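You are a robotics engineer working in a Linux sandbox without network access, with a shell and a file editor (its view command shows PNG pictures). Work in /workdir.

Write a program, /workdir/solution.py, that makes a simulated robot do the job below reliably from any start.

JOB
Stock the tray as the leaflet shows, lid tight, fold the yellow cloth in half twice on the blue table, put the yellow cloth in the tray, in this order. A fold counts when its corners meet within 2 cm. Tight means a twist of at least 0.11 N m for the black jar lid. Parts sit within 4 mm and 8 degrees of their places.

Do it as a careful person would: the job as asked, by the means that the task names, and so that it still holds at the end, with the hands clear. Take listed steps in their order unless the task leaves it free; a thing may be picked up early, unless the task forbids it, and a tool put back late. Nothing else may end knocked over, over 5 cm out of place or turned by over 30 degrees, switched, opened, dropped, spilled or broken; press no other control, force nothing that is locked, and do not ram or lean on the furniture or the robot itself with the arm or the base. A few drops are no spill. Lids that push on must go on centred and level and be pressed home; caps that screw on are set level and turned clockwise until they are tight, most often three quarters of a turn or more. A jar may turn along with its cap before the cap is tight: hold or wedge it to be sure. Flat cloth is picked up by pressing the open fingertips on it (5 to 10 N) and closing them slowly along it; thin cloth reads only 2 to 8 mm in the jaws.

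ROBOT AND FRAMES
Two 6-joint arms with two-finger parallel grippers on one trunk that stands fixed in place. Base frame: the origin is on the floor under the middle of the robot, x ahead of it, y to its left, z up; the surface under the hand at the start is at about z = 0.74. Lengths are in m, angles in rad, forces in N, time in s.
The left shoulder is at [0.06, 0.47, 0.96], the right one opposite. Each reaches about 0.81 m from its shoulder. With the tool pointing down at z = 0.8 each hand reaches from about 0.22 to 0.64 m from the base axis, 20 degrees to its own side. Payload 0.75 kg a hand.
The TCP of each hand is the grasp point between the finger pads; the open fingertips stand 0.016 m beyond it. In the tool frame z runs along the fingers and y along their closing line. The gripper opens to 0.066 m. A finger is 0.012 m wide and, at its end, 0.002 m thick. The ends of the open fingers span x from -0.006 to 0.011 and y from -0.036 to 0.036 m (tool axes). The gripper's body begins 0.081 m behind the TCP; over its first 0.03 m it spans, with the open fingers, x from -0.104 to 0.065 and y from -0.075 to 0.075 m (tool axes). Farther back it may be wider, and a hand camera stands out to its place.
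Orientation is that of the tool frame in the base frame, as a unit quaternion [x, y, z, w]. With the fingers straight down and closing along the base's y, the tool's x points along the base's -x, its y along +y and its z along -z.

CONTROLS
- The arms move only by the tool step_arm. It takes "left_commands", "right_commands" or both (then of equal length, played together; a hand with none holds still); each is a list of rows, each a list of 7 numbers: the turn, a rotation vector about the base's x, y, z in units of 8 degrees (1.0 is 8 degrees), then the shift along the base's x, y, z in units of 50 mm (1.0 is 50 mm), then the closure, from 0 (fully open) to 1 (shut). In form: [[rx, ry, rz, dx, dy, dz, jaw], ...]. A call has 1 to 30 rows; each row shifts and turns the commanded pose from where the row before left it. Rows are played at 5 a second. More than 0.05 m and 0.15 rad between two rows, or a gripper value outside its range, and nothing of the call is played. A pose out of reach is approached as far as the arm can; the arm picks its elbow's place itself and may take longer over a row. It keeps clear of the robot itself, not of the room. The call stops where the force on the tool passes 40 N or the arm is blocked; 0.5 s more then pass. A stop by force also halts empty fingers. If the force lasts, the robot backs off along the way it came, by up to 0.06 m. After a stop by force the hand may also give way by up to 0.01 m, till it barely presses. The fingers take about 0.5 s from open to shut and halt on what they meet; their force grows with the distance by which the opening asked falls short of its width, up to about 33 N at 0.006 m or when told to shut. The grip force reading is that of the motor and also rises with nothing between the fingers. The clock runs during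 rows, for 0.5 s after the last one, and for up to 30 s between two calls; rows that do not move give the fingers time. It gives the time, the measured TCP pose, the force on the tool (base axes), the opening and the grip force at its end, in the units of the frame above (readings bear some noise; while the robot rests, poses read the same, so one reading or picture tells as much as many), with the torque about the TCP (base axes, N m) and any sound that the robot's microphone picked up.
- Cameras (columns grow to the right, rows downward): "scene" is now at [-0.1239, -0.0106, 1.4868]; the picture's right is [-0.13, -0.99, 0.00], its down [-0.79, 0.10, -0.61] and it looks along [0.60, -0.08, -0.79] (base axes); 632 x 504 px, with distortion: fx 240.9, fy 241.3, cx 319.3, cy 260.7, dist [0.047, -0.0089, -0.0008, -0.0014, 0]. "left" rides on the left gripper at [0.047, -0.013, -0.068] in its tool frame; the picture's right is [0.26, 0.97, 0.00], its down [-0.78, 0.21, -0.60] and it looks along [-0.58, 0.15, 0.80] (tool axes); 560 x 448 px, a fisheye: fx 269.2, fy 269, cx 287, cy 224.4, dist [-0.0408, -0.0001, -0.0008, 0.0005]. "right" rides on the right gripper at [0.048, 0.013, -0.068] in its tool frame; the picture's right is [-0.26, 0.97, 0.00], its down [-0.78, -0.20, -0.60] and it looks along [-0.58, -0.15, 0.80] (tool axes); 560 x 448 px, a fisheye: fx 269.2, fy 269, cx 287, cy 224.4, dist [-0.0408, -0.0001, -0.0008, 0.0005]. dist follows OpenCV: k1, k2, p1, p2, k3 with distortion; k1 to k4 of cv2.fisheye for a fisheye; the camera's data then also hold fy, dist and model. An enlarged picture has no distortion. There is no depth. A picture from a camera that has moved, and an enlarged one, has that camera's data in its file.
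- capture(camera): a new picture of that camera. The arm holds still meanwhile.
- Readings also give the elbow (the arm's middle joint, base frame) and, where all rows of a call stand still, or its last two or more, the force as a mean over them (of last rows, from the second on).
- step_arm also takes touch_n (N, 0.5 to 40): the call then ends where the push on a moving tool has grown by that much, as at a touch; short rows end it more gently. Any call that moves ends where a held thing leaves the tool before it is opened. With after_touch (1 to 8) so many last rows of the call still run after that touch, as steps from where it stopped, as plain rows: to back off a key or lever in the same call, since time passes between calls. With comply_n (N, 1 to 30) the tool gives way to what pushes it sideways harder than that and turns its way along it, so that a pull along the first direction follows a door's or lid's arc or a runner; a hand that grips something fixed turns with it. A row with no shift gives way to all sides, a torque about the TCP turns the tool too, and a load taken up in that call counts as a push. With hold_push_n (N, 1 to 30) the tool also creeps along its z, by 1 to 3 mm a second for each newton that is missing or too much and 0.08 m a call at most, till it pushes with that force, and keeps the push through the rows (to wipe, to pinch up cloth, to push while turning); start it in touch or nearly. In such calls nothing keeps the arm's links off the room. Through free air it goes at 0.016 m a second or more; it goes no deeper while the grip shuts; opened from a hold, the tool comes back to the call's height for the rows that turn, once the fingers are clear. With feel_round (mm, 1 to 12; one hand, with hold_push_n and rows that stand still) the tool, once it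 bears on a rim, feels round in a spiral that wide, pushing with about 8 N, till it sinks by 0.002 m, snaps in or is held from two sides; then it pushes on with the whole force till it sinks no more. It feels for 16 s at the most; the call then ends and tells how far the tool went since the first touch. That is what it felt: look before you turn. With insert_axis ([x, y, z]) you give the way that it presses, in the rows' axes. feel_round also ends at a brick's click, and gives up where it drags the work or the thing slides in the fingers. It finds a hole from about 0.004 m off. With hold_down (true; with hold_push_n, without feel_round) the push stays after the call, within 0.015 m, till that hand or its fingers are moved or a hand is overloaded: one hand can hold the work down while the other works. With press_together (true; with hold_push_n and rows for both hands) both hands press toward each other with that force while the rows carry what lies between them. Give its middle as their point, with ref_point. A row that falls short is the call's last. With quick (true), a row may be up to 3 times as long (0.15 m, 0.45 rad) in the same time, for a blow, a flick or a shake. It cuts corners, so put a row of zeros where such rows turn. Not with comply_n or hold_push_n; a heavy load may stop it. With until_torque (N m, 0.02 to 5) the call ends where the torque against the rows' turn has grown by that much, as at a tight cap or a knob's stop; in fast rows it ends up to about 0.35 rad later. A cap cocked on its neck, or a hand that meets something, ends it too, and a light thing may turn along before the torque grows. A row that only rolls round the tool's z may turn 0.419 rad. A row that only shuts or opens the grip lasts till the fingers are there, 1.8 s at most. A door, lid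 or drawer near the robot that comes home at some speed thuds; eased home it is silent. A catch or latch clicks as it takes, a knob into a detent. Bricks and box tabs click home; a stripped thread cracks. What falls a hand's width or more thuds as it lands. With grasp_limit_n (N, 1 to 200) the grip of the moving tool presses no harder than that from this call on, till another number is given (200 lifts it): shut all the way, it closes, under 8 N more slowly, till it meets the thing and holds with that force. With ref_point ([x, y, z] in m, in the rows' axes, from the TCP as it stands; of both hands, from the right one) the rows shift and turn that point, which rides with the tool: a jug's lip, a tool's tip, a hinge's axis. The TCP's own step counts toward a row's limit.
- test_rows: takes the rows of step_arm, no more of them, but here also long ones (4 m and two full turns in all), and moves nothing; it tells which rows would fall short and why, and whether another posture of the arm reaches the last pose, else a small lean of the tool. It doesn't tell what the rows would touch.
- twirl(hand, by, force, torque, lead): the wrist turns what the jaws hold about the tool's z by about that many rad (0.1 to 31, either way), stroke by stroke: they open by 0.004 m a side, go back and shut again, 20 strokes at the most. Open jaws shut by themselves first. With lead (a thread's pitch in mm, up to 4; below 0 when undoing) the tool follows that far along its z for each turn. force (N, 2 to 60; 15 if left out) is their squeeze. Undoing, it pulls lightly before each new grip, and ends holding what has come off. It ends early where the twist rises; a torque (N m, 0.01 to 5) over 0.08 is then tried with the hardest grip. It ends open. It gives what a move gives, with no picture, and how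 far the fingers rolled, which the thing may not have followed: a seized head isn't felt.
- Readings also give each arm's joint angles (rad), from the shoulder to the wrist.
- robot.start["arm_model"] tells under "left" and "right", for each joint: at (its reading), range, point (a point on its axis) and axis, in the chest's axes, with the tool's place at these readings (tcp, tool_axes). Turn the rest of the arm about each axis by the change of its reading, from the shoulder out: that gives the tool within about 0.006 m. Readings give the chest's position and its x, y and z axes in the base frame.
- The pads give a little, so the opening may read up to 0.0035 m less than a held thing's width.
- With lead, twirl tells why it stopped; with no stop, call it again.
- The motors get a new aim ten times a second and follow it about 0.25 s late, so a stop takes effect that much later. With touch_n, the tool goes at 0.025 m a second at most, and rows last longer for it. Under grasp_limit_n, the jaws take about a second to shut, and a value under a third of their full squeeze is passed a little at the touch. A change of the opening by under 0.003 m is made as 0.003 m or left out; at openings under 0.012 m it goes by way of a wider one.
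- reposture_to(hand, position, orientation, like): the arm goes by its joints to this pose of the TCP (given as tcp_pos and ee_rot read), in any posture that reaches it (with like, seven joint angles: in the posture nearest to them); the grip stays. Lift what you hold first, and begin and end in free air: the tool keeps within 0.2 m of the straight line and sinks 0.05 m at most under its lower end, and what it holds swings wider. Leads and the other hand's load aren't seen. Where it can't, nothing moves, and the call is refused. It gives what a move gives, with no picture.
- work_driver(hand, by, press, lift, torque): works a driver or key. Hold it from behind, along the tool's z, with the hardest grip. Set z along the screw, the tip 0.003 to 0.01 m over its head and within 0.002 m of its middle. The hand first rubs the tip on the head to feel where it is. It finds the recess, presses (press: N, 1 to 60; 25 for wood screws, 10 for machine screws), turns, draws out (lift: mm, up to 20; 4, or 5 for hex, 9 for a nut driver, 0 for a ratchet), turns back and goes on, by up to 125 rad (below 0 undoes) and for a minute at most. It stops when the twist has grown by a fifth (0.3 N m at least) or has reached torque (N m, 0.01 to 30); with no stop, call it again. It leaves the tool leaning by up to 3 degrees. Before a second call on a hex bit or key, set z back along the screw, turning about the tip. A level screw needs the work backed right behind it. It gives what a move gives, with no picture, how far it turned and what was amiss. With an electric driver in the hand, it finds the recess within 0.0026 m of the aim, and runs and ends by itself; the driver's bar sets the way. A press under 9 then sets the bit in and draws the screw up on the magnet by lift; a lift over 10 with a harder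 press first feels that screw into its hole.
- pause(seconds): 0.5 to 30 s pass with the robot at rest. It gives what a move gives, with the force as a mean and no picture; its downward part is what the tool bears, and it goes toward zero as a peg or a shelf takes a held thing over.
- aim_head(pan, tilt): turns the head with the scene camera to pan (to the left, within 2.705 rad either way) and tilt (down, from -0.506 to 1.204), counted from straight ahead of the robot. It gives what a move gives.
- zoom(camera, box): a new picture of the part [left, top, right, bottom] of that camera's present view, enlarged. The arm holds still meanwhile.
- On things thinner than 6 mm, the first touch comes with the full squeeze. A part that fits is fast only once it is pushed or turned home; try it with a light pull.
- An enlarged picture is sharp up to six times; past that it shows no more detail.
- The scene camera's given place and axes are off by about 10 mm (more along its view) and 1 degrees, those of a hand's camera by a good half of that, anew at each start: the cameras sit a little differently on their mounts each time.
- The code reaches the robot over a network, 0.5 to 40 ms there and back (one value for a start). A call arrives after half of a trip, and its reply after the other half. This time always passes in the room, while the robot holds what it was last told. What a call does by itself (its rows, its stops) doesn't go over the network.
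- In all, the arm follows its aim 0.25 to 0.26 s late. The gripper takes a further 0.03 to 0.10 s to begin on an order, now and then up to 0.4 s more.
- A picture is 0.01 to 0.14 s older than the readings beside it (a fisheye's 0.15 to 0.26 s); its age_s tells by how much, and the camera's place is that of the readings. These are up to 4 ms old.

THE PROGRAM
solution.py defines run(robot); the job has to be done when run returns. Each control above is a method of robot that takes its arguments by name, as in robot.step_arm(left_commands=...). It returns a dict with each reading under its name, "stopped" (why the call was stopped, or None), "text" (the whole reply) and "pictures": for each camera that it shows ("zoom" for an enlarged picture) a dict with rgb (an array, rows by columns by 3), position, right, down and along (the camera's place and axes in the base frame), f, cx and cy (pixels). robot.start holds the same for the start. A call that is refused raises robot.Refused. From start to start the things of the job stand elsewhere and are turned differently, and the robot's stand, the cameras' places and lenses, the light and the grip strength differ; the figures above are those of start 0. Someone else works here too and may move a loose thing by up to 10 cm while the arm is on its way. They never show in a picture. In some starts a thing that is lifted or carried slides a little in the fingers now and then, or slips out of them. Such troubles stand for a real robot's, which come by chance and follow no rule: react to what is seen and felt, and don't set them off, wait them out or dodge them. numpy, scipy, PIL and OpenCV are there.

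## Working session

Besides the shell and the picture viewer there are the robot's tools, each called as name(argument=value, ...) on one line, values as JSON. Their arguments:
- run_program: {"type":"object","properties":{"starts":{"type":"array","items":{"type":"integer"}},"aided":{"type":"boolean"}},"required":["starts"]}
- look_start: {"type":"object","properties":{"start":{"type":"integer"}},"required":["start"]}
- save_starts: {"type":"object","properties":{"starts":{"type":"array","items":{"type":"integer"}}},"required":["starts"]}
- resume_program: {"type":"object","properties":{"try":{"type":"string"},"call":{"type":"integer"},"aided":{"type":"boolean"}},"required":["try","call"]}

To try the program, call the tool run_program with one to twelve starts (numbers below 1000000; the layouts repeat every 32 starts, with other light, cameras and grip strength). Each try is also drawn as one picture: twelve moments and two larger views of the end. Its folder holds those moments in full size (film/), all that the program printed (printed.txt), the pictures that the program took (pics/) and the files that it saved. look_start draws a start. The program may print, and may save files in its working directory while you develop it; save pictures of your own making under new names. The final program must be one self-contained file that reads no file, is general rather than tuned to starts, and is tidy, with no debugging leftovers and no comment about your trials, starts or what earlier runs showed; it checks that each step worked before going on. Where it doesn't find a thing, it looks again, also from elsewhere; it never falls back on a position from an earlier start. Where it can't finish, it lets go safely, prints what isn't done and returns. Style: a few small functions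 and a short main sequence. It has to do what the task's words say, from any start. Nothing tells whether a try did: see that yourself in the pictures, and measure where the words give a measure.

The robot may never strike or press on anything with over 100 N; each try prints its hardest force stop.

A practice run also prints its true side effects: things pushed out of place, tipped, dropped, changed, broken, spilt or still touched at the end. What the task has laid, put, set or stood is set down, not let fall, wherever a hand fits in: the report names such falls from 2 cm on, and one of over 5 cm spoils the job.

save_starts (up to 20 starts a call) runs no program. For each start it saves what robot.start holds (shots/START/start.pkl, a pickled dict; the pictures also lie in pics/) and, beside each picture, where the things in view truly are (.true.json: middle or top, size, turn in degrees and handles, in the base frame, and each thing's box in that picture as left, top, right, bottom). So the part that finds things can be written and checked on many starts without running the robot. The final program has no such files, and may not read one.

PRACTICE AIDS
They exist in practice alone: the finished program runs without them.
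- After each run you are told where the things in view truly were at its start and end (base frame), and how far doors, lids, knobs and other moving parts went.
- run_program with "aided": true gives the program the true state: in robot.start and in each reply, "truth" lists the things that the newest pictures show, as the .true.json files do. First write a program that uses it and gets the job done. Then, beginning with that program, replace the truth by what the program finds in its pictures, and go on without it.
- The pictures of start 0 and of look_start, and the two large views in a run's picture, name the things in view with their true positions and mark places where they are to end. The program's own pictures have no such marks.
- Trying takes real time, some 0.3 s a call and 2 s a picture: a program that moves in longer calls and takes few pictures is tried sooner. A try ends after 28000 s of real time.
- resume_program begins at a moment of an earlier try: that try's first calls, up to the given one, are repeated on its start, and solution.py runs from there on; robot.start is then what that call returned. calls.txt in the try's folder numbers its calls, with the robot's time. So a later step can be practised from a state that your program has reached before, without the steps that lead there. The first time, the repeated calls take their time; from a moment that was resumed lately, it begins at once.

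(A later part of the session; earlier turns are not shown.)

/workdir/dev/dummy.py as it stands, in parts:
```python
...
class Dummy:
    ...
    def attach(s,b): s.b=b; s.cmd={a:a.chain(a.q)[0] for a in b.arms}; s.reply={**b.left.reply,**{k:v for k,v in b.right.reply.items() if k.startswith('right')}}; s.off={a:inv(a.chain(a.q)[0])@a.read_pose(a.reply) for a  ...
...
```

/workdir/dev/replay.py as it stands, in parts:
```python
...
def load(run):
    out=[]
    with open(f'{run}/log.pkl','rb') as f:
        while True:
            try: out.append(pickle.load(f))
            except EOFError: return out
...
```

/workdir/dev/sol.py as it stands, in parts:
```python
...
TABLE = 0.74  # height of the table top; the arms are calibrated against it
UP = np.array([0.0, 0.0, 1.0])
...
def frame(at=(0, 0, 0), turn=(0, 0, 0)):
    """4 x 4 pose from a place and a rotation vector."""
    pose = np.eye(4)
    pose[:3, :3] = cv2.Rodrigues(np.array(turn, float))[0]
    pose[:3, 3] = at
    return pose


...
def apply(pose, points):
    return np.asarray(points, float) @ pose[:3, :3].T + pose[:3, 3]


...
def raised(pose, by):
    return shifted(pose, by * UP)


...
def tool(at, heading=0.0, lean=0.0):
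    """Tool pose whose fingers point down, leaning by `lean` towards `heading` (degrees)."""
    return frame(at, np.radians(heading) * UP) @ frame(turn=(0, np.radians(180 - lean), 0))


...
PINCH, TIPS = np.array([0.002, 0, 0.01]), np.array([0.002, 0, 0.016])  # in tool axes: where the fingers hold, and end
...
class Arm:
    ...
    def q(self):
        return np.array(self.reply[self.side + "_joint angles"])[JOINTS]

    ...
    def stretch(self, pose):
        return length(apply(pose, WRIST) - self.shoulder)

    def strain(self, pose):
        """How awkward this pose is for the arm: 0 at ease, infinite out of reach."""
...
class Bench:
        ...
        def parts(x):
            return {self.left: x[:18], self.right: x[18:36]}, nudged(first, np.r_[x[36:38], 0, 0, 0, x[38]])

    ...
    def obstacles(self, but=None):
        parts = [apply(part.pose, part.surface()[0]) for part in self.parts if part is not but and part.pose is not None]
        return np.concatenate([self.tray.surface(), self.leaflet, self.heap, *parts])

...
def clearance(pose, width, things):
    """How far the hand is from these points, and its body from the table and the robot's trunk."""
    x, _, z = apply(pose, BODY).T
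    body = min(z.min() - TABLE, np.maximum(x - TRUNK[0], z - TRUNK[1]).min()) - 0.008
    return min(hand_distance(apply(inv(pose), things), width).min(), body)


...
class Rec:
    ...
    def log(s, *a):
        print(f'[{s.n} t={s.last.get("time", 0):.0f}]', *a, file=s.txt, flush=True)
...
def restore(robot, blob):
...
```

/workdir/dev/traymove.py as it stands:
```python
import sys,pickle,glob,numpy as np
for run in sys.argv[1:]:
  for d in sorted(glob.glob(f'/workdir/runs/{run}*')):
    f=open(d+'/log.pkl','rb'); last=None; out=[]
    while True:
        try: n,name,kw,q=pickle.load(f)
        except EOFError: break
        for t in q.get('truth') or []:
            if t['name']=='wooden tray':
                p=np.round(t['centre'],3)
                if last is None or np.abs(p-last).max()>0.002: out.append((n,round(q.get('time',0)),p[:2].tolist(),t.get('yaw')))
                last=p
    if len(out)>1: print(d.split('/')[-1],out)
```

```bash
cd /workdir; for s in 130 134 137; do grep -E "\] (unloaded|twist)" runs/041_start$s/log.txt | sed 's/np.float64//g' | cut -c1-170; echo; done; grep -v "\] move\|\] press" runs/041_start136/log.txt | cut -c1-170 | tail -32
```

```text
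[176 t=191] unloaded 23 2 16.35 [-0.03, -0.01, 0.03] slid [-0.3  1.7 -2.4] back [-1.1  1.4  0.8] [-3.9 -4.   3.6]
[180 t=194] twist 0 -0.0 32.0 6.0 0.802 [0.449, -0.282] -90.0
[196 t=216] unloaded 23 1 16.75 [0.07, 0.0, 0.04] slid [-3.9 -0.1 -2.5] back [-0.6  1.   0.6] [6.5 1.2 7.3]
[200 t=219] twist 184 0.04 30.0 -177.0 0.801 [0.446, -0.283] -89.0
[216 t=241] unloaded 23 1 16.75 [0.01, 0.0, 0.16] slid [-3.8  1.4 -5.5] back [-0.3  0.4  0.2] [ 3.9 -1.1  7. ]
[220 t=245] twist 368 0.06 18.0 4.0 0.799 [0.443, -0.285] -89.0
[238 t=268] unloaded 23 3 16.45 [0.16, 0.09, 0.17] slid [-4.  -2.2 -2.7] back [-0.   0.4  0.4] [-5.2 -4.9  7.4]
[242 t=271] twist 552 0.14 -160.0 -174.0 0.799 [0.439, -0.287] -88.0
[259 t=294] unloaded 23 1 18.582000000000004 [0.13, 0.18, 0.2] slid [-2.1  0.6 -1.8] back [0.2 1.6 0.5] [-10.   -8.4   6.8]
[263 t=297] twist 736 0.17 20.0 5.0 0.799 [0.436, -0.288] -88.0
[280 t=317] unloaded 13 3 21.120000000000005 [0.16, 0.12] slid [-2.3 -0.9 -0.2] back [-2.9  3.3  0.6] [-3.  -3.8 -3.4]
[284 t=320] twist 920 0.14 -83.0 -98.0 0.799 [0.433, -0.287] -88.0
[301 t=338] unloaded 11 3 23.50100000000001 [0.16, 0.15] slid [-1.  -0.4 -0.8] back [-0.5  0.8  0.7] [7.  2.5 1.8]
[305 t=341] twist 1024 0.16 -165.0 174.0 0.799 [0.432, -0.288] -88.0
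[322 t=358] unloaded 11 2 25.50600000000001 [0.22, 0.18] slid [-4.   7.9 -9.5] back [0.1 0.3 0.4] [-0.3 -0.8  3.9]
[326 t=362] twist 1112 0.2 119.0 99.0 0.799 [0.431, -0.288] -88.0

[149 t=162] unloaded 23 0 15.4 [0.05, 0.05, 0.01] slid [-1.2  4.6 -1.8] back [0.4 0.6 0.3] [-7.  -5.2  0.8]
[153 t=166] twist 0 0.04 -3.0 58.0 0.802 [0.453, -0.28] -91.0
[170 t=188] unloaded 23 1 15.45 [0.03, 0.08, 0.09] slid [-0.5  0.5 -2. ] back [0.  1.  0.6] [-2.3 -0.4  2.2]
[174 t=191] twist 184 0.07 -5.0 -126.0 0.801 [0.453, -0.28] -91.0
[191 t=213] unloaded 23 1 15.45 [0.03, 0.03, 0.16] slid [-0.2 -0.2 -1.6] back [-1.1  1.6  0.8] [6.4 1.1 3. ]
[195 t=216] twist 368 0.07 -24.0 50.0 0.799 [0.452, -0.28] -90.0
[213 t=239] unloaded 23 1 15.4 [0.19, 0.19, 0.23] slid [-1.2 -0.1 -1.7] back [-0.5 -0.   0.5] [-4.6 -3.   2.9]
[217 t=242] twist 552 0.2 165.0 -131.0 0.799 [0.452, -0.28] -90.0

[137 t=148] unloaded 23 1 14 [0.02, 0.05, 0.07] slid [-0.1  2.9 -2.8] back [-0.1 -0.   0.4] [-10.3  -4.7   0.5]
[141 t=151] twist 0 0.05 -25.0 101.0 0.802 [0.45, -0.282] -90.0
[158 t=173] unloaded 23 1 14 [0.05, 0.06, 0.02] slid [-1.4  3.5 -2.3] back [-0.1 -0.   0.4] [-1.  -0.4  3. ]
[162 t=176] twist 184 0.04 -26.0 -83.0 0.801 [0.45, -0.282] -90.0
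[181 t=200] unloaded 23 1 14 [0.05, 0.0, 0.16] slid [-1.4 -0.2 -1.5] back [ 0.1 -0.   0.4] [3.5 1.2 4.4]
[185 t=203] twist 368 0.07 -52.0 90.0 0.799 [0.45, -0.282] -90.0
[203 t=226] unloaded 23 1 14 [0.12, 0.17, 0.16] slid [ 0.1  3.  -0.3] back [-0.2 -0.1  0.4] [-8.8 -3.8  2.6]
[207 t=230] twist 552 0.15 125.0 -92.0 0.799 [0.45, -0.282] -90.0
[224 t=251] unloaded 23 1 14 [0.2, 0.18, 0.17] slid [-0.7  0.6 -2.4] back [0.1 0.1 0.5] [-15.4  -7.4   0.2]
[228 t=255] twist 736 0.18 -53.0 89.0 0.799 [0.451, -0.281] -90.0

[80 t=88] plan jar right [ 0.3477 -0.0398  0.7831] [ 0.3   0.17 -0.94] None
[83 t=96] take jar 0.86 [-0.2 -0.5  0.6] [ 3.   2.5 53.   4.1 -1.8  6.5]
[90 t=100] take jar 0.83 [-0.1  0.1  0. ] [-0.   0.6 12.4 -0.1 -3.   3.4]
[102 t=111] held jar 0.0 0.81 [-1.1 -1.1 -1.1 -0.2 -0.4  0.1]
[113 t=120] put jar [ 1.1  1.2  2.3  2.1 -2.4 -1.1]
[119 t=127] tray [0.9408] [ 1.3  1.  -5.1]
[120 t=127] seated jar 0.8 [ 3.5  1.1  1.4 -0.3 -0.9 -0. ] [0.311]
[120 t=127] done stock the jar
[121 t=127] tray [0.9408] [ 1.2  1.  -5.2]
[122 t=127] search lid [(1, np.float64(1.0))] [0.536  0.0052 0.7399]
[122 t=127] search spray [(1, np.float64(0.92)), (0, np.float64(0.39)), (0, np.float64(0.39)), (0, np.float64(0.3)), (0, np.float64(0.25))] [0.6079 0.0835 0.7399]
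[122 t=127] search roll-on [(1, np.float64(0.95)), (0, np.float64(0.61)), (0, np.float64(0.69)), (0, np.float64(0.62)), (0, np.float64(0.63))] [0.3393 0.0427 0.7399]
[122 t=127] search stick [(1, np.float64(0.33)), (0, np.float64(0.66)), (0, np.float64(0.7)), (0, np.float64(0.92)), (0, np.float64(0.64))] [0.3875 0.0479 0.7478]
[122 t=127] cost 4.762815191516461 4.762815191516461
[122 t=127] plan lid right [0.5331 0.0035 0.7575] [ 0.43  0.25 -0.87] None
[125 t=135] take lid 0.93 [ 0.  -1.  -0.9] [ 0.   4.9 40.1  1.   8.  -2.7]
[131 t=138] take lid 0.86 [-0.3 -0.1  0.3] [-0.4 -0.4 12.3 -0.8  2.   2.3]
[143 t=149] held lid 0.0 0.44 [-0.3 -1.3  0.2  0.2 -1.8 -0.1]
[143 t=149] held lid 0.007 0.35 [  0.2  -1.1  10.7   0.1 -19.6  -0. ]
[143 t=149] held lid 0.014 0.42 [ 7.  -1.1 10.1 -0.1  6.5  0. ]
[143 t=149] held lid 0.021 0.34 [ 9.3  0.1 22.4 -0.1 -4.4  0. ]
[143 t=149] held lid 0.028 0.54 [ 11.9  -0.7  29.7   0.3 -11.5  -0.1]
[143 t=149] put lid [  -5.6   -3.1   -6.6   90.9 -174.6   -1.7]
[148 t=155] tray [0.9441] [ 1.2  1.  -5.2]
[149 t=155] seated lid 0.49 [-2.2  1.4 -3.2 -1.8 -2.4  0. ] [0.0657]
[150 t=155] tray [0.9441] [ 1.2  1.  -5.2]
[151 t=155] search lid [(1, np.float64(0.18))] [0.7862 0.5372 0.74  ]
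[151 t=155] search spray [(1, np.float64(0.94)), (0, np.float64(0.33)), (0, np.float64(0.36)), (0, np.float64(0.3)), (0, np.float64(0.26))] [0.6078 0.0834 0.7399]
[151 t=155] search roll-on [(1, np.float64(0.94)), (0, np.float64(0.59)), (0, np.float64(0.65)), (0, np.float64(0.64)), (0, np.float64(0.34))] [0.3393 0.0427 0.7399]
[151 t=155] search stick [(1, np.float64(0.24)), (0, np.float64(0.65)), (0, np.float64(0.71)), (0, np.float64(0.92)), (0, np.float64(0.66))] [0.3874 0.0479 0.7478]
[151 t=155] search lid [(1, np.float64(0.71))] [ 0.568  -0.2045  0.7459]
[151 t=155] cost inf inf
```

```bash
cd /workdir; ls runs/041_start130 | grep -v "^p0\|snap\|state"; cat runs/041_start130/printed.txt | head; cat > /tmp/l.py <<'E'
import pickle,sys,glob,re
for d in sorted(glob.glob('/workdir/runs/04[01]_*')):
    f=open(d+'/log.pkl','rb'); T={}
    while True:
        try: n,name,kw,q=pickle.load(f)
        except EOFError: break
        for t in q.get('truth',None) or []: T[t['name']]=t
    if d.endswith('130'): print(T['black jar lid'],T['white tester jar'])
    rel=[(int(m.group(1)),float(m.group(2)),round((float(m.group(4))-float(m.group(3))+180)%360-180)) for m in re.finditer(r'\] twist (\d+) (\S+) (\S+) (\S+) ',open(d+'/log.txt').read())]
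    if rel: 
        tot=[0]
        for a,b in zip(rel,rel[1:]): tot.append(tot[-1]+((a[2]-b[2]+30)%360-30))
        print(d[-12:],[(r[0],r[1],t-tot[-1]) for r,t in zip(rel,tot)][1:])
E
python3 /tmp/l.py; cat dev/lids.py
```

```text
0703_laid.png
calls.txt
film
film.png
log.pkl
log.txt
pics
printed.txt
solution.py
variant 1
The job is done.
041_start128 [(184, 0.06, -168), (368, 0.1, -7), (552, 0.17, -3), (736, 0.17, -1), (920, 0.22, 0)]
041_start129 [(184, 0.13, -169), (368, 0.15, -2), (552, 0.27, 0)]
{'name': 'black jar lid', 'centre': [0.547, -0.204, 0.799], 'size': [0.046, 0.046, 0.015], 'yaw': 99.0, 'tilt': 0, 'foot_top_z': [0.792, 0.807]} {'name': 'white tester jar', 'centre': [0.547, -0.204, 0.776], 'size': [0.044, 0.044, 0.052], 'yaw': 119.0, 'tilt': 0, 'foot_top_z': [0.75, 0.802]}
041_start130 [(184, 0.04, -173), (368, 0.06, -6), (552, 0.14, -6), (736, 0.17, -5), (920, 0.14, -5), (1024, 0.16, 1), (1112, 0.2, 0)]
041_start132 [(184, 0.05, -169), (368, 0.05, -8), (552, 0.21, 0)]
041_start133 [(88, 0.06, -411), (176, 0.05, -324), (264, 0.06, -237), (352, 0.03, -148), (440, 0.06, -60), (528, 0.14, -7), (624, 0.18, -7), (728, 0.0, -5), (832, 0.0, -4), (936, 0.0, -4), (1024, 0.0, -3), (1128, 0.1, -3), (1216, 0.0, -1), (1272, 0.09, -1), (1328, 0.08, 0)]
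041_start134 [(184, 0.07, -175), (368, 0.07, -10), (552, 0.2, 0)]
041_start135 [(184, 0.06, -172), (368, 0.1, -1), (552, 0.14, -1), (736, 0.2, 0)]
041_start137 [(184, 0.04, -161), (368, 0.07, 0), (552, 0.15, -1), (736, 0.18, 0)]
041_start141 [(184, 0.03, -165), (368, 0.07, -2), (552, 0.19, 0)]
041_start151 [(96, 0.0, -147), (192, 0.0, -144), (296, 0.02, -122), (392, 0.03, -115), (480, 0.1, -112), (584, 0.0, -75), (648, 0.0, -38), (704, 0.0, -28), (760, 0.05, -21), (808, 0.0, 0)]
import sys,glob,re,numpy as np
for d in sorted(glob.glob(f'/workdir/runs/{sys.argv[1]}_*')):
    if len(sys.argv)>2 and d.split('start')[1] not in sys.argv[2:]: continue
    print(d.split('/')[-1],end=' '); p=None
    for l in open(d+'/log.txt'):
        if '] variant' in l: print(l.split('variant')[1].strip())
        if '] missed' in l: print('   missed')
        m=re.search(r'\] stroke (.*)',l)
        if m: st=m.group(1)
        m=re.search(r'\] S (\w+) (.*?) ?twist (\S+) (\S+) F (\[.*?\]) moved (\[.*?\]) w (\S+) jar (\S+) lid (\S+) (\S+) tray (\[.*?\]) (\S+)',l)
        if m:
            f=lambda s:np.array([float(x) for x in s.strip('[]').replace(',',' ').split()])
            c=dict(T=float(m[3]),A=float(m[4]),F=f(m[5]),mv=f(m[6]),j=float(m[8]),l=float(m[9]),z=float(m[10]),t=f(m[11]))
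            if m[1]=='pressed': p=c
            else: print(f"   {st[:10]:10s} T {p['A']:5.2f}>{c['A']:5.2f} z{c['T']:5.2f} F{p['F'].round().astype(int)}>{c['F'].round().astype(int)} mv{p['mv'].round().astype(int)}>{c['mv'].round().astype(int)} jar {(p['j']-c['j']+60)%360-60:4.0f} lid {(p['l']-c['l']+60)%360-60:4.0f} z{c['z']*1000-700:.0f} tray{((c['t']-p['t'])*1000).round().astype(int)} {m[2]}")
```

```bash
cd /workdir; cat src/40_tray.py | sed -n 1,62p; sed -n 1,60p src/50_parts.py; grep -n "def make_parts" -A14 src/50_parts.py; grep -v "\] move\|\] press" runs/040_start104/log.txt | cut -c1-170 | tail -8;  python3 dev/traymove.py 040 | head -20
```

```text
# ---------------------------------------------------------------- the tray

class Tray:
    """The tray's shape: origin under its middle, the rack of holes towards +x."""

    HALF, HEIGHT, RACK = np.array([0.154, 0.12]), 0.03, 0.086
    WELL, FLOOR = np.array([-0.034, 0.0]), 0.006  # middle and height of the open compartment's floor
    HOLES = {"jar": (0.080, 0.023), "spray": (0.010, 0.016), "roll-on": (-0.043, 0.0108), "stick": (-0.092, 0.0089)}

    def __init__(self, pose):
        self.pose = pose

    def hole(self, name):
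        return apply(self.pose, (0.12, self.HOLES[name][0], self.HEIGHT))

    def edges(self, eye, reach):
        """Points, tangents, wood-side normals and pixel bias of the outline and, for a close fit, the rims."""
        parts, (x, y), rack = [], self.HALF, self.RACK

        def line(start, end, z, bias=0.0):
            points = np.linspace((*start, z), (*end, z), int(length(np.subtract(end, start)) / 0.006))[1:-1]
            inward = np.cross(UP, unit(points[-1] - points[0]))
            return points, np.tile(inward, (len(points), 1)), np.full(len(points), bias)

        corners = [(rack, -y), (x, -y), (x, y), (rack, y), (-x, y), (-x, -y), (rack, -y)]
        for i, ends in enumerate(zip(corners, corners[1:])):
            points, inward, bias = line(*ends, self.HEIGHT)
            ahead = (eye - points[0]) @ inward[0]
            if ahead < -0.01:
                parts.append((points * [1, 1, 0], 0 * inward + UP, bias))
            if i < 3 and (ahead > 0 or reach < 9):
                parts.append((points, inward, bias))
            elif ahead > 0.01:  # a wall with a rounded top
                outward = unit(np.cross(np.cross(inward[0], UP), eye - points[0]))
                parts.append((points + 0.003 * (inward - UP + outward * np.sign(outward[2])), inward, bias))
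        if reach < 9:
            parts.append(line((rack - 3e-4, y), (rack - 3e-4, -y), self.HEIGHT, 1.2))
            for centre, radius in self.HOLES.values():
                out = np.array([towards(a) for a in np.linspace(0, 360, int(radius * 1500), endpoint=False)])
                parts.append(((0.12, centre, self.HEIGHT) + radius * out, out, np.full(len(out), -0.3)))
        points, inward, bias, along = (np.concatenate(a) for a in zip(*[
            (p, n, b, np.gradient(p, axis=0)) for p, n, b in parts]))
        return points, unit(along), inward, bias

    @staticmethod
    def contrast(colours, edges, reach):
        red, blue = colours[..., 0], colours[..., 2]
        wood = red - 0.7 * blue if reach < 9 else 100 * (red - blue) / (red + blue + 20)
        return wood[:, 2:] - wood[:, :-2]

    def surface(self, step=0.007):
        points = plane_grid(-self.HALF, self.HALF + 1e-6, step, self.HEIGHT).reshape(-1, 3)
        points[np.abs(points[:, :2] - self.WELL).max(1) < 0.112, 2] = self.FLOOR
        return apply(self.pose, points)

    def covers(self, points, margin=0.0):
        return np.all(np.abs(apply(inv(self.pose), points)[..., :2]) < self.HALF + margin, axis=-1)


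def rough_tray(view):
    """Where the picture best shows a wooden rectangle with four dark holes on blue."""
    grid = plane_grid((0.1, -0.7), (0.9, 0.7), 0.003, TABLE + Tray.HEIGHT)
# ---------------------------------------------------------------- the parts

class Part:
    """A turned part: its outline from the foot to the top as (height, radius, colour from there on), in mm."""

    def __init__(self, name, grip, *outline):
        self.name, self.grip, self.pose = name, grip / 1000, None
        self.outline = np.array([point[:2] for point in outline]) / 1000
        self.colours = np.array([point[2] for point in outline[:-1]])
        self.normals = unit(np.diff(self.outline, axis=0))[:, ::-1] * [-1, 1]
        self.height, self.radius = self.outline.max(0)

    def girth(self, z):
        return np.interp(z, *self.outline[:self.outline[:, 0].argmax() + 1].T, left=0, right=0)

    def rings(self, step):
        """Height, radius, outward normal (up, out) and stretch number of rings all over the surface."""
        rings = []
        for i, (start, end) in enumerate(zip(self.outline, self.outline[1:])):
            count = int(length(end - start) / step) + 1
            rings += [(*(start + (end - start) * (k + 0.5) / count), *self.normals[i], i) for k in range(count)]
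        return np.array(rings).T

    def hides(self, points, eye):
        """Which of these points the part itself hides from the eye."""
        ray = points[:, None] + unit(eye - points)[:, None] * np.arange(0.002, 0.06, 0.002)[:, None]
        return ((length(ray[..., :2]) < self.girth(ray[..., 2]) - 5e-4) & (ray[..., 2] < self.outline[-1, 0])).any(1)

    def edges(self, eye, reach):
        """Points, tangents, inward normals and pixel bias of the outline and the borders between colours."""
        z, r, up, out, _ = self.rings(0.002)
        cosine = (out * r + up * (z - eye[2])) / (out * length(eye[:2]) + 1e-9)
        z, r, up, out, cosine = (a[np.abs(cosine) < 1] for a in (z, r, up, out, cosine))
        parts = []
        for side in (1, -1):
            angle = np.arctan2(eye[1], eye[0]) + side * np.arccos(cosine)
            parts.append((around(z, r, angle), around(out, -up, angle), -around(up, out, angle)))
        for i, (z, r) in enumerate(self.outline[1:-1]):
            angle = np.linspace(0, 2 * np.pi, int(r * 3000), endpoint=False)
            points, faces = around(z, r, angle), [around(*normal, angle) for normal in self.normals[i:i + 2]]
            seen = [((eye - points) * face).sum(1) > 0 for face in faces]
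            convex = np.linalg.det(self.normals[i:i + 2]) < 0
            use = (seen[0] != seen[1]) & convex | seen[0] & seen[1] & (self.colours[i] != self.colours[i + 1])
            parts.append((points[use], around(0, 1, angle + np.pi / 2)[use], -(faces[0] + faces[1])[use]))
        points, along, inward = (np.concatenate(a) for a in zip(*parts))
        shown = ~self.hides(points, eye)
        return points[shown], along[shown], inward[shown], np.zeros(shown.sum())

    @staticmethod
    def contrast(colours, edges, reach):
        root = 16 * np.sqrt(np.maximum(colours, 0))
        change = root[:, 2:] - root[:, :-2]
        return length(change - 0.5 * change.mean(-1, keepdims=True))

    def surface(self, step=0.005):
        """Points all over the part, their normals and their colours."""
        z, r, up, out, stretch = self.rings(step)[..., None]
        angle = np.linspace(0, 2 * np.pi, 14, endpoint=False)
        return (around(z, r, angle).reshape(-1, 3), around(up, out, angle).reshape(-1, 3),
                self.colours[stretch.astype(int)].repeat(len(angle)))
129:def make_parts():
130-    """The parts in the leaflet's order, each with the height at which it is gripped."""
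131-    return [
132-        Part("jar", 33, (0, 0, "white"), (0, 22.2, "white"), (19.4, 22.3, "green"), (36.2, 22.3, "white"),
133-             (39, 22.2, "white"), (41.5, 19.1, "white"), (51, 19.1, "white"), (51, 16.5, "white"), (49.3, 16.5, "balm"),
134-             (49.3, 0)),
135-        Part("lid", 8, (0, 0, "black"), (0, 22.9, "black"), (14, 22.9, "black"), (14, 0)),
136-        Part("spray", 50, (0, 0, "brown"), (0, 13, "brown"), (1.4, 14.7, "brown"), (16.3, 14.9, "label"),
137-             (25.4, 14.9, "brown"), (35, 14.7, "brown"), (41, 11.5, "brown"), (44, 7, "brown"), (44.5, 10.2, "lime"),
138-             (56.5, 10.1, "lime"), (57, 8.3, "lime"), (76.8, 7.6, "lime"), (78, 6.5, "lime"), (78, 0)),
139-        Part("roll-on", 42, (0, 0, "brown"), (0, 9.4, "brown"), (1, 9.9, "brown"), (21.9, 10.1, "orange"),
140-             (46.1, 10.1, "brown"), (50.2, 10, "orange"), (68.5, 10, "orange"), (69.8, 9.1, "orange"), (69.8, 0)),
141-        Part("stick", 54, (0, 0, "wood"), (0, 6.2, "wood"), (3.3, 7.8, "wood"), (60, 7.9, "wood"), (66, 7.1, "wood"),
142-             (73, 10.7, "wood"), (82, 10.8, "wood"), (86.5, 7.5, "wood"), (88, 0))]
143-
[121 t=122] plan lid right [0.5328 0.0006 0.7575] [ 0.43  0.25 -0.87] None
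[124 t=129] take lid 0.0 [0. 0. 0.] [-4.1  2.7 38.3 -3.2  3.3  0.5]
[129 t=136] tray [0.9178] [ 0.7  0.5 -2.4]
[130 t=136] search lid [(1, np.float64(1.0))] [ 0.5902 -0.0789  0.7399]
[130 t=136] search spray [(1, np.float64(0.96)), (0, np.float64(0.45)), (0, np.float64(0.42)), (0, np.float64(0.25)), (0, np.float64(0.26))] [0.6078 0.0805 0.7399]
[130 t=136] search roll-on [(1, np.float64(0.94)), (0, np.float64(0.67)), (0, np.float64(0.32)), (0, np.float64(0.54)), (0, np.float64(0.3))] [0.3392 0.0405 0.7399]
[130 t=136] search stick [(1, np.float64(0.24)), (0, np.float64(0.92)), (0, np.float64(0.63)), (0, np.float64(0.92)), (0, np.float64(0.62))] [0.3876 0.0453 0.7478]
[130 t=136] cost inf inf
040_start101 [(0, 0, [0.45, -0.182], -90.0), (155, 174, [0.456, -0.193], -94.0), (185, 210, [0.459, -0.2], -96.0), (206, 232, [0.462, -0.205], -97.0), (227, 254, [0.464, -0.212], -99.0), (247, 273, [0.461, -0.216], -100.0), (267, 292, [0.461, -0.219], -101.0), (288, 311, [0.461, -0.221], -101.0), (308, 330, [0.461, -0.224], -102.0), (328, 349, [0.461, -0.226], -103.0), (349, 369, [0.458, -0.228], -103.0), (369, 389, [0.458, -0.231], -104.0), (390, 411, [0.46, -0.234], -105.0)]
040_start102 [(0, 0, [0.45, -0.282], -90.0), (186, 204, [0.452, -0.279], -91.0), (205, 226, [0.466, -0.261], -93.0)]
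040_start103 [(0, 0, [0.45, -0.282], -90.0), (221, 244, [0.461, -0.269], -92.0)]
040_start106 [(0, 0, [0.45, -0.282], -90.0), (277, 300, [0.45, -0.281], -90.0)]
040_start115 [(0, 0, [0.45, -0.232], -90.0), (208, 220, [0.448, -0.234], -90.0)]
040_start118 [(0, 0, [0.5, -0.282], -90.0), (211, 231, [0.504, -0.279], -91.0), (213, 232, [0.513, -0.286], -94.0), (214, 232, [0.514, -0.29], -95.0)]
040_start119 [(0, 0, [0.5, -0.232], -90.0), (114, 122, [0.503, -0.23], -90.0)]
040_start96 [(0, 0, [0.45, -0.282], -90.0), (196, 209, [0.46, -0.27], -91.0), (219, 236, [0.469, -0.259], -94.0)]
040_start97 [(0, 0, [0.45, -0.282], -90.0), (224, 237, [0.459, -0.269], -91.0), (248, 268, [0.472, -0.253], -93.0)]
```

```bash
cd /workdir; cat > dev/access.py <<'E'
import sys; sys.path.insert(0,'/workdir/dev')
from dummy import *
def bench_at(run,k=1):
    d=Dummy(); b=restore(d,open(sorted(glob.glob(f'/workdir/runs/{run}/*_step.state'))[k],'rb').read()); d.attach(b); return b
if __name__=='__main__':
  for run,at in (('041_start142',(0.555,0.026)),('040_start104',(0.59,-0.079)),('041_start136',(0.56,-0.2,0.746))):
    b=bench_at(run); lid=b.parts[1]; lid.pose=frame((*at,TABLE)[:3]); things=b.obstacles(lid)
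    print(run,[(p.name,p.pose[:3,3].round(3)) for p in b.parts])
    for arm in b.arms:
        for lean in (20,30,36,42,48,55,62):
            out=[]
            for h in range(0,360,5):
                pose=tool(apply(lid.pose,UP*lid.grip),h,lean)@frame(-PINCH)
                if arm.strain(pose)<np.inf: out.append((round(1000*min(clearance(raised(pose,u),0.062,things) for u in (0,0.03))),h,round(arm.stretch(pose),3)))
            print('  ',arm.side,lean,len(out),sorted(out)[::-1][:3])
E
python3 dev/access.py
```

```text
041_start142 [('jar', array([ 0.568, -0.208,  0.75 ])), ('lid', array([0.555, 0.026, 0.74 ])), ('spray', array([0.49 , 0.064, 0.74 ])), ('roll-on', array([ 0.49 , -0.032,  0.74 ])), ('stick', array([ 0.45 , -0.109,  0.748]))]
   left 20 0 []
   left 30 14 [(-7, 305, np.float64(0.566)), (-10, 310, np.float64(0.564)), (-11, 300, np.float64(0.568))]
   left 36 17 [(-10, 305, np.float64(0.548)), (-12, 350, np.float64(0.567)), (-12, 310, np.float64(0.546))]
   left 42 18 [(-12, 305, np.float64(0.533)), (-13, 350, np.float64(0.554)), (-13, 310, np.float64(0.53))]
   left 48 14 [(-12, 305, np.float64(0.52)), (-14, 350, np.float64(0.544)), (-15, 345, np.float64(0.536))]
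   left 55 14 [(-15, 350, np.float64(0.535)), (-15, 345, np.float64(0.526)), (-15, 305, np.float64(0.508))]
   left 62 17 [(-26, 355, np.float64(0.541)), (-26, 350, np.float64(0.529)), (-26, 345, np.float64(0.519))]
   right 20 0 []
   right 30 0 []
   right 36 5 [(-15, 55, np.float64(0.583)), (-15, 50, np.float64(0.581)), (-16, 45, np.float64(0.58))]
   right 42 9 [(-14, 65, np.float64(0.575)), (-14, 60, np.float64(0.57)), (-14, 55, np.float64(0.567))]
   right 48 6 [(-16, 70, np.float64(0.568)), (-17, 65, np.float64(0.562)), (-19, 60, np.float64(0.557))]
   right 55 6 [(-16, 70, np.float64(0.558)), (-18, 65, np.float64(0.551)), (-19, 20, np.float64(0.558))]
   right 62 8 [(-26, 70, np.float64(0.55)), (-26, 65, np.float64(0.543)), (-26, 60, np.float64(0.536))]Traceback (most recent call last):
  File "/workdir/dev/access.py", line 7, in <module>
    b=bench_at(run); lid=b.parts[1]; lid.pose=frame((*at,TABLE)[:3]); things=b.obstacles(lid)
  File "/workdir/dev/access.py", line 4, in bench_at
    d=Dummy(); b=restore(d,open(sorted(glob.glob(f'/workdir/runs/{run}/*_step.state'))[k],'rb').read()); d.attach(b); return b
                                ~~~~~~~~~~~~~~~~~~~~~~~~~~~~~~~~~~~~~~~~~~~~~~~~~~~~~~^^^
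IndexError: list index out of range
```

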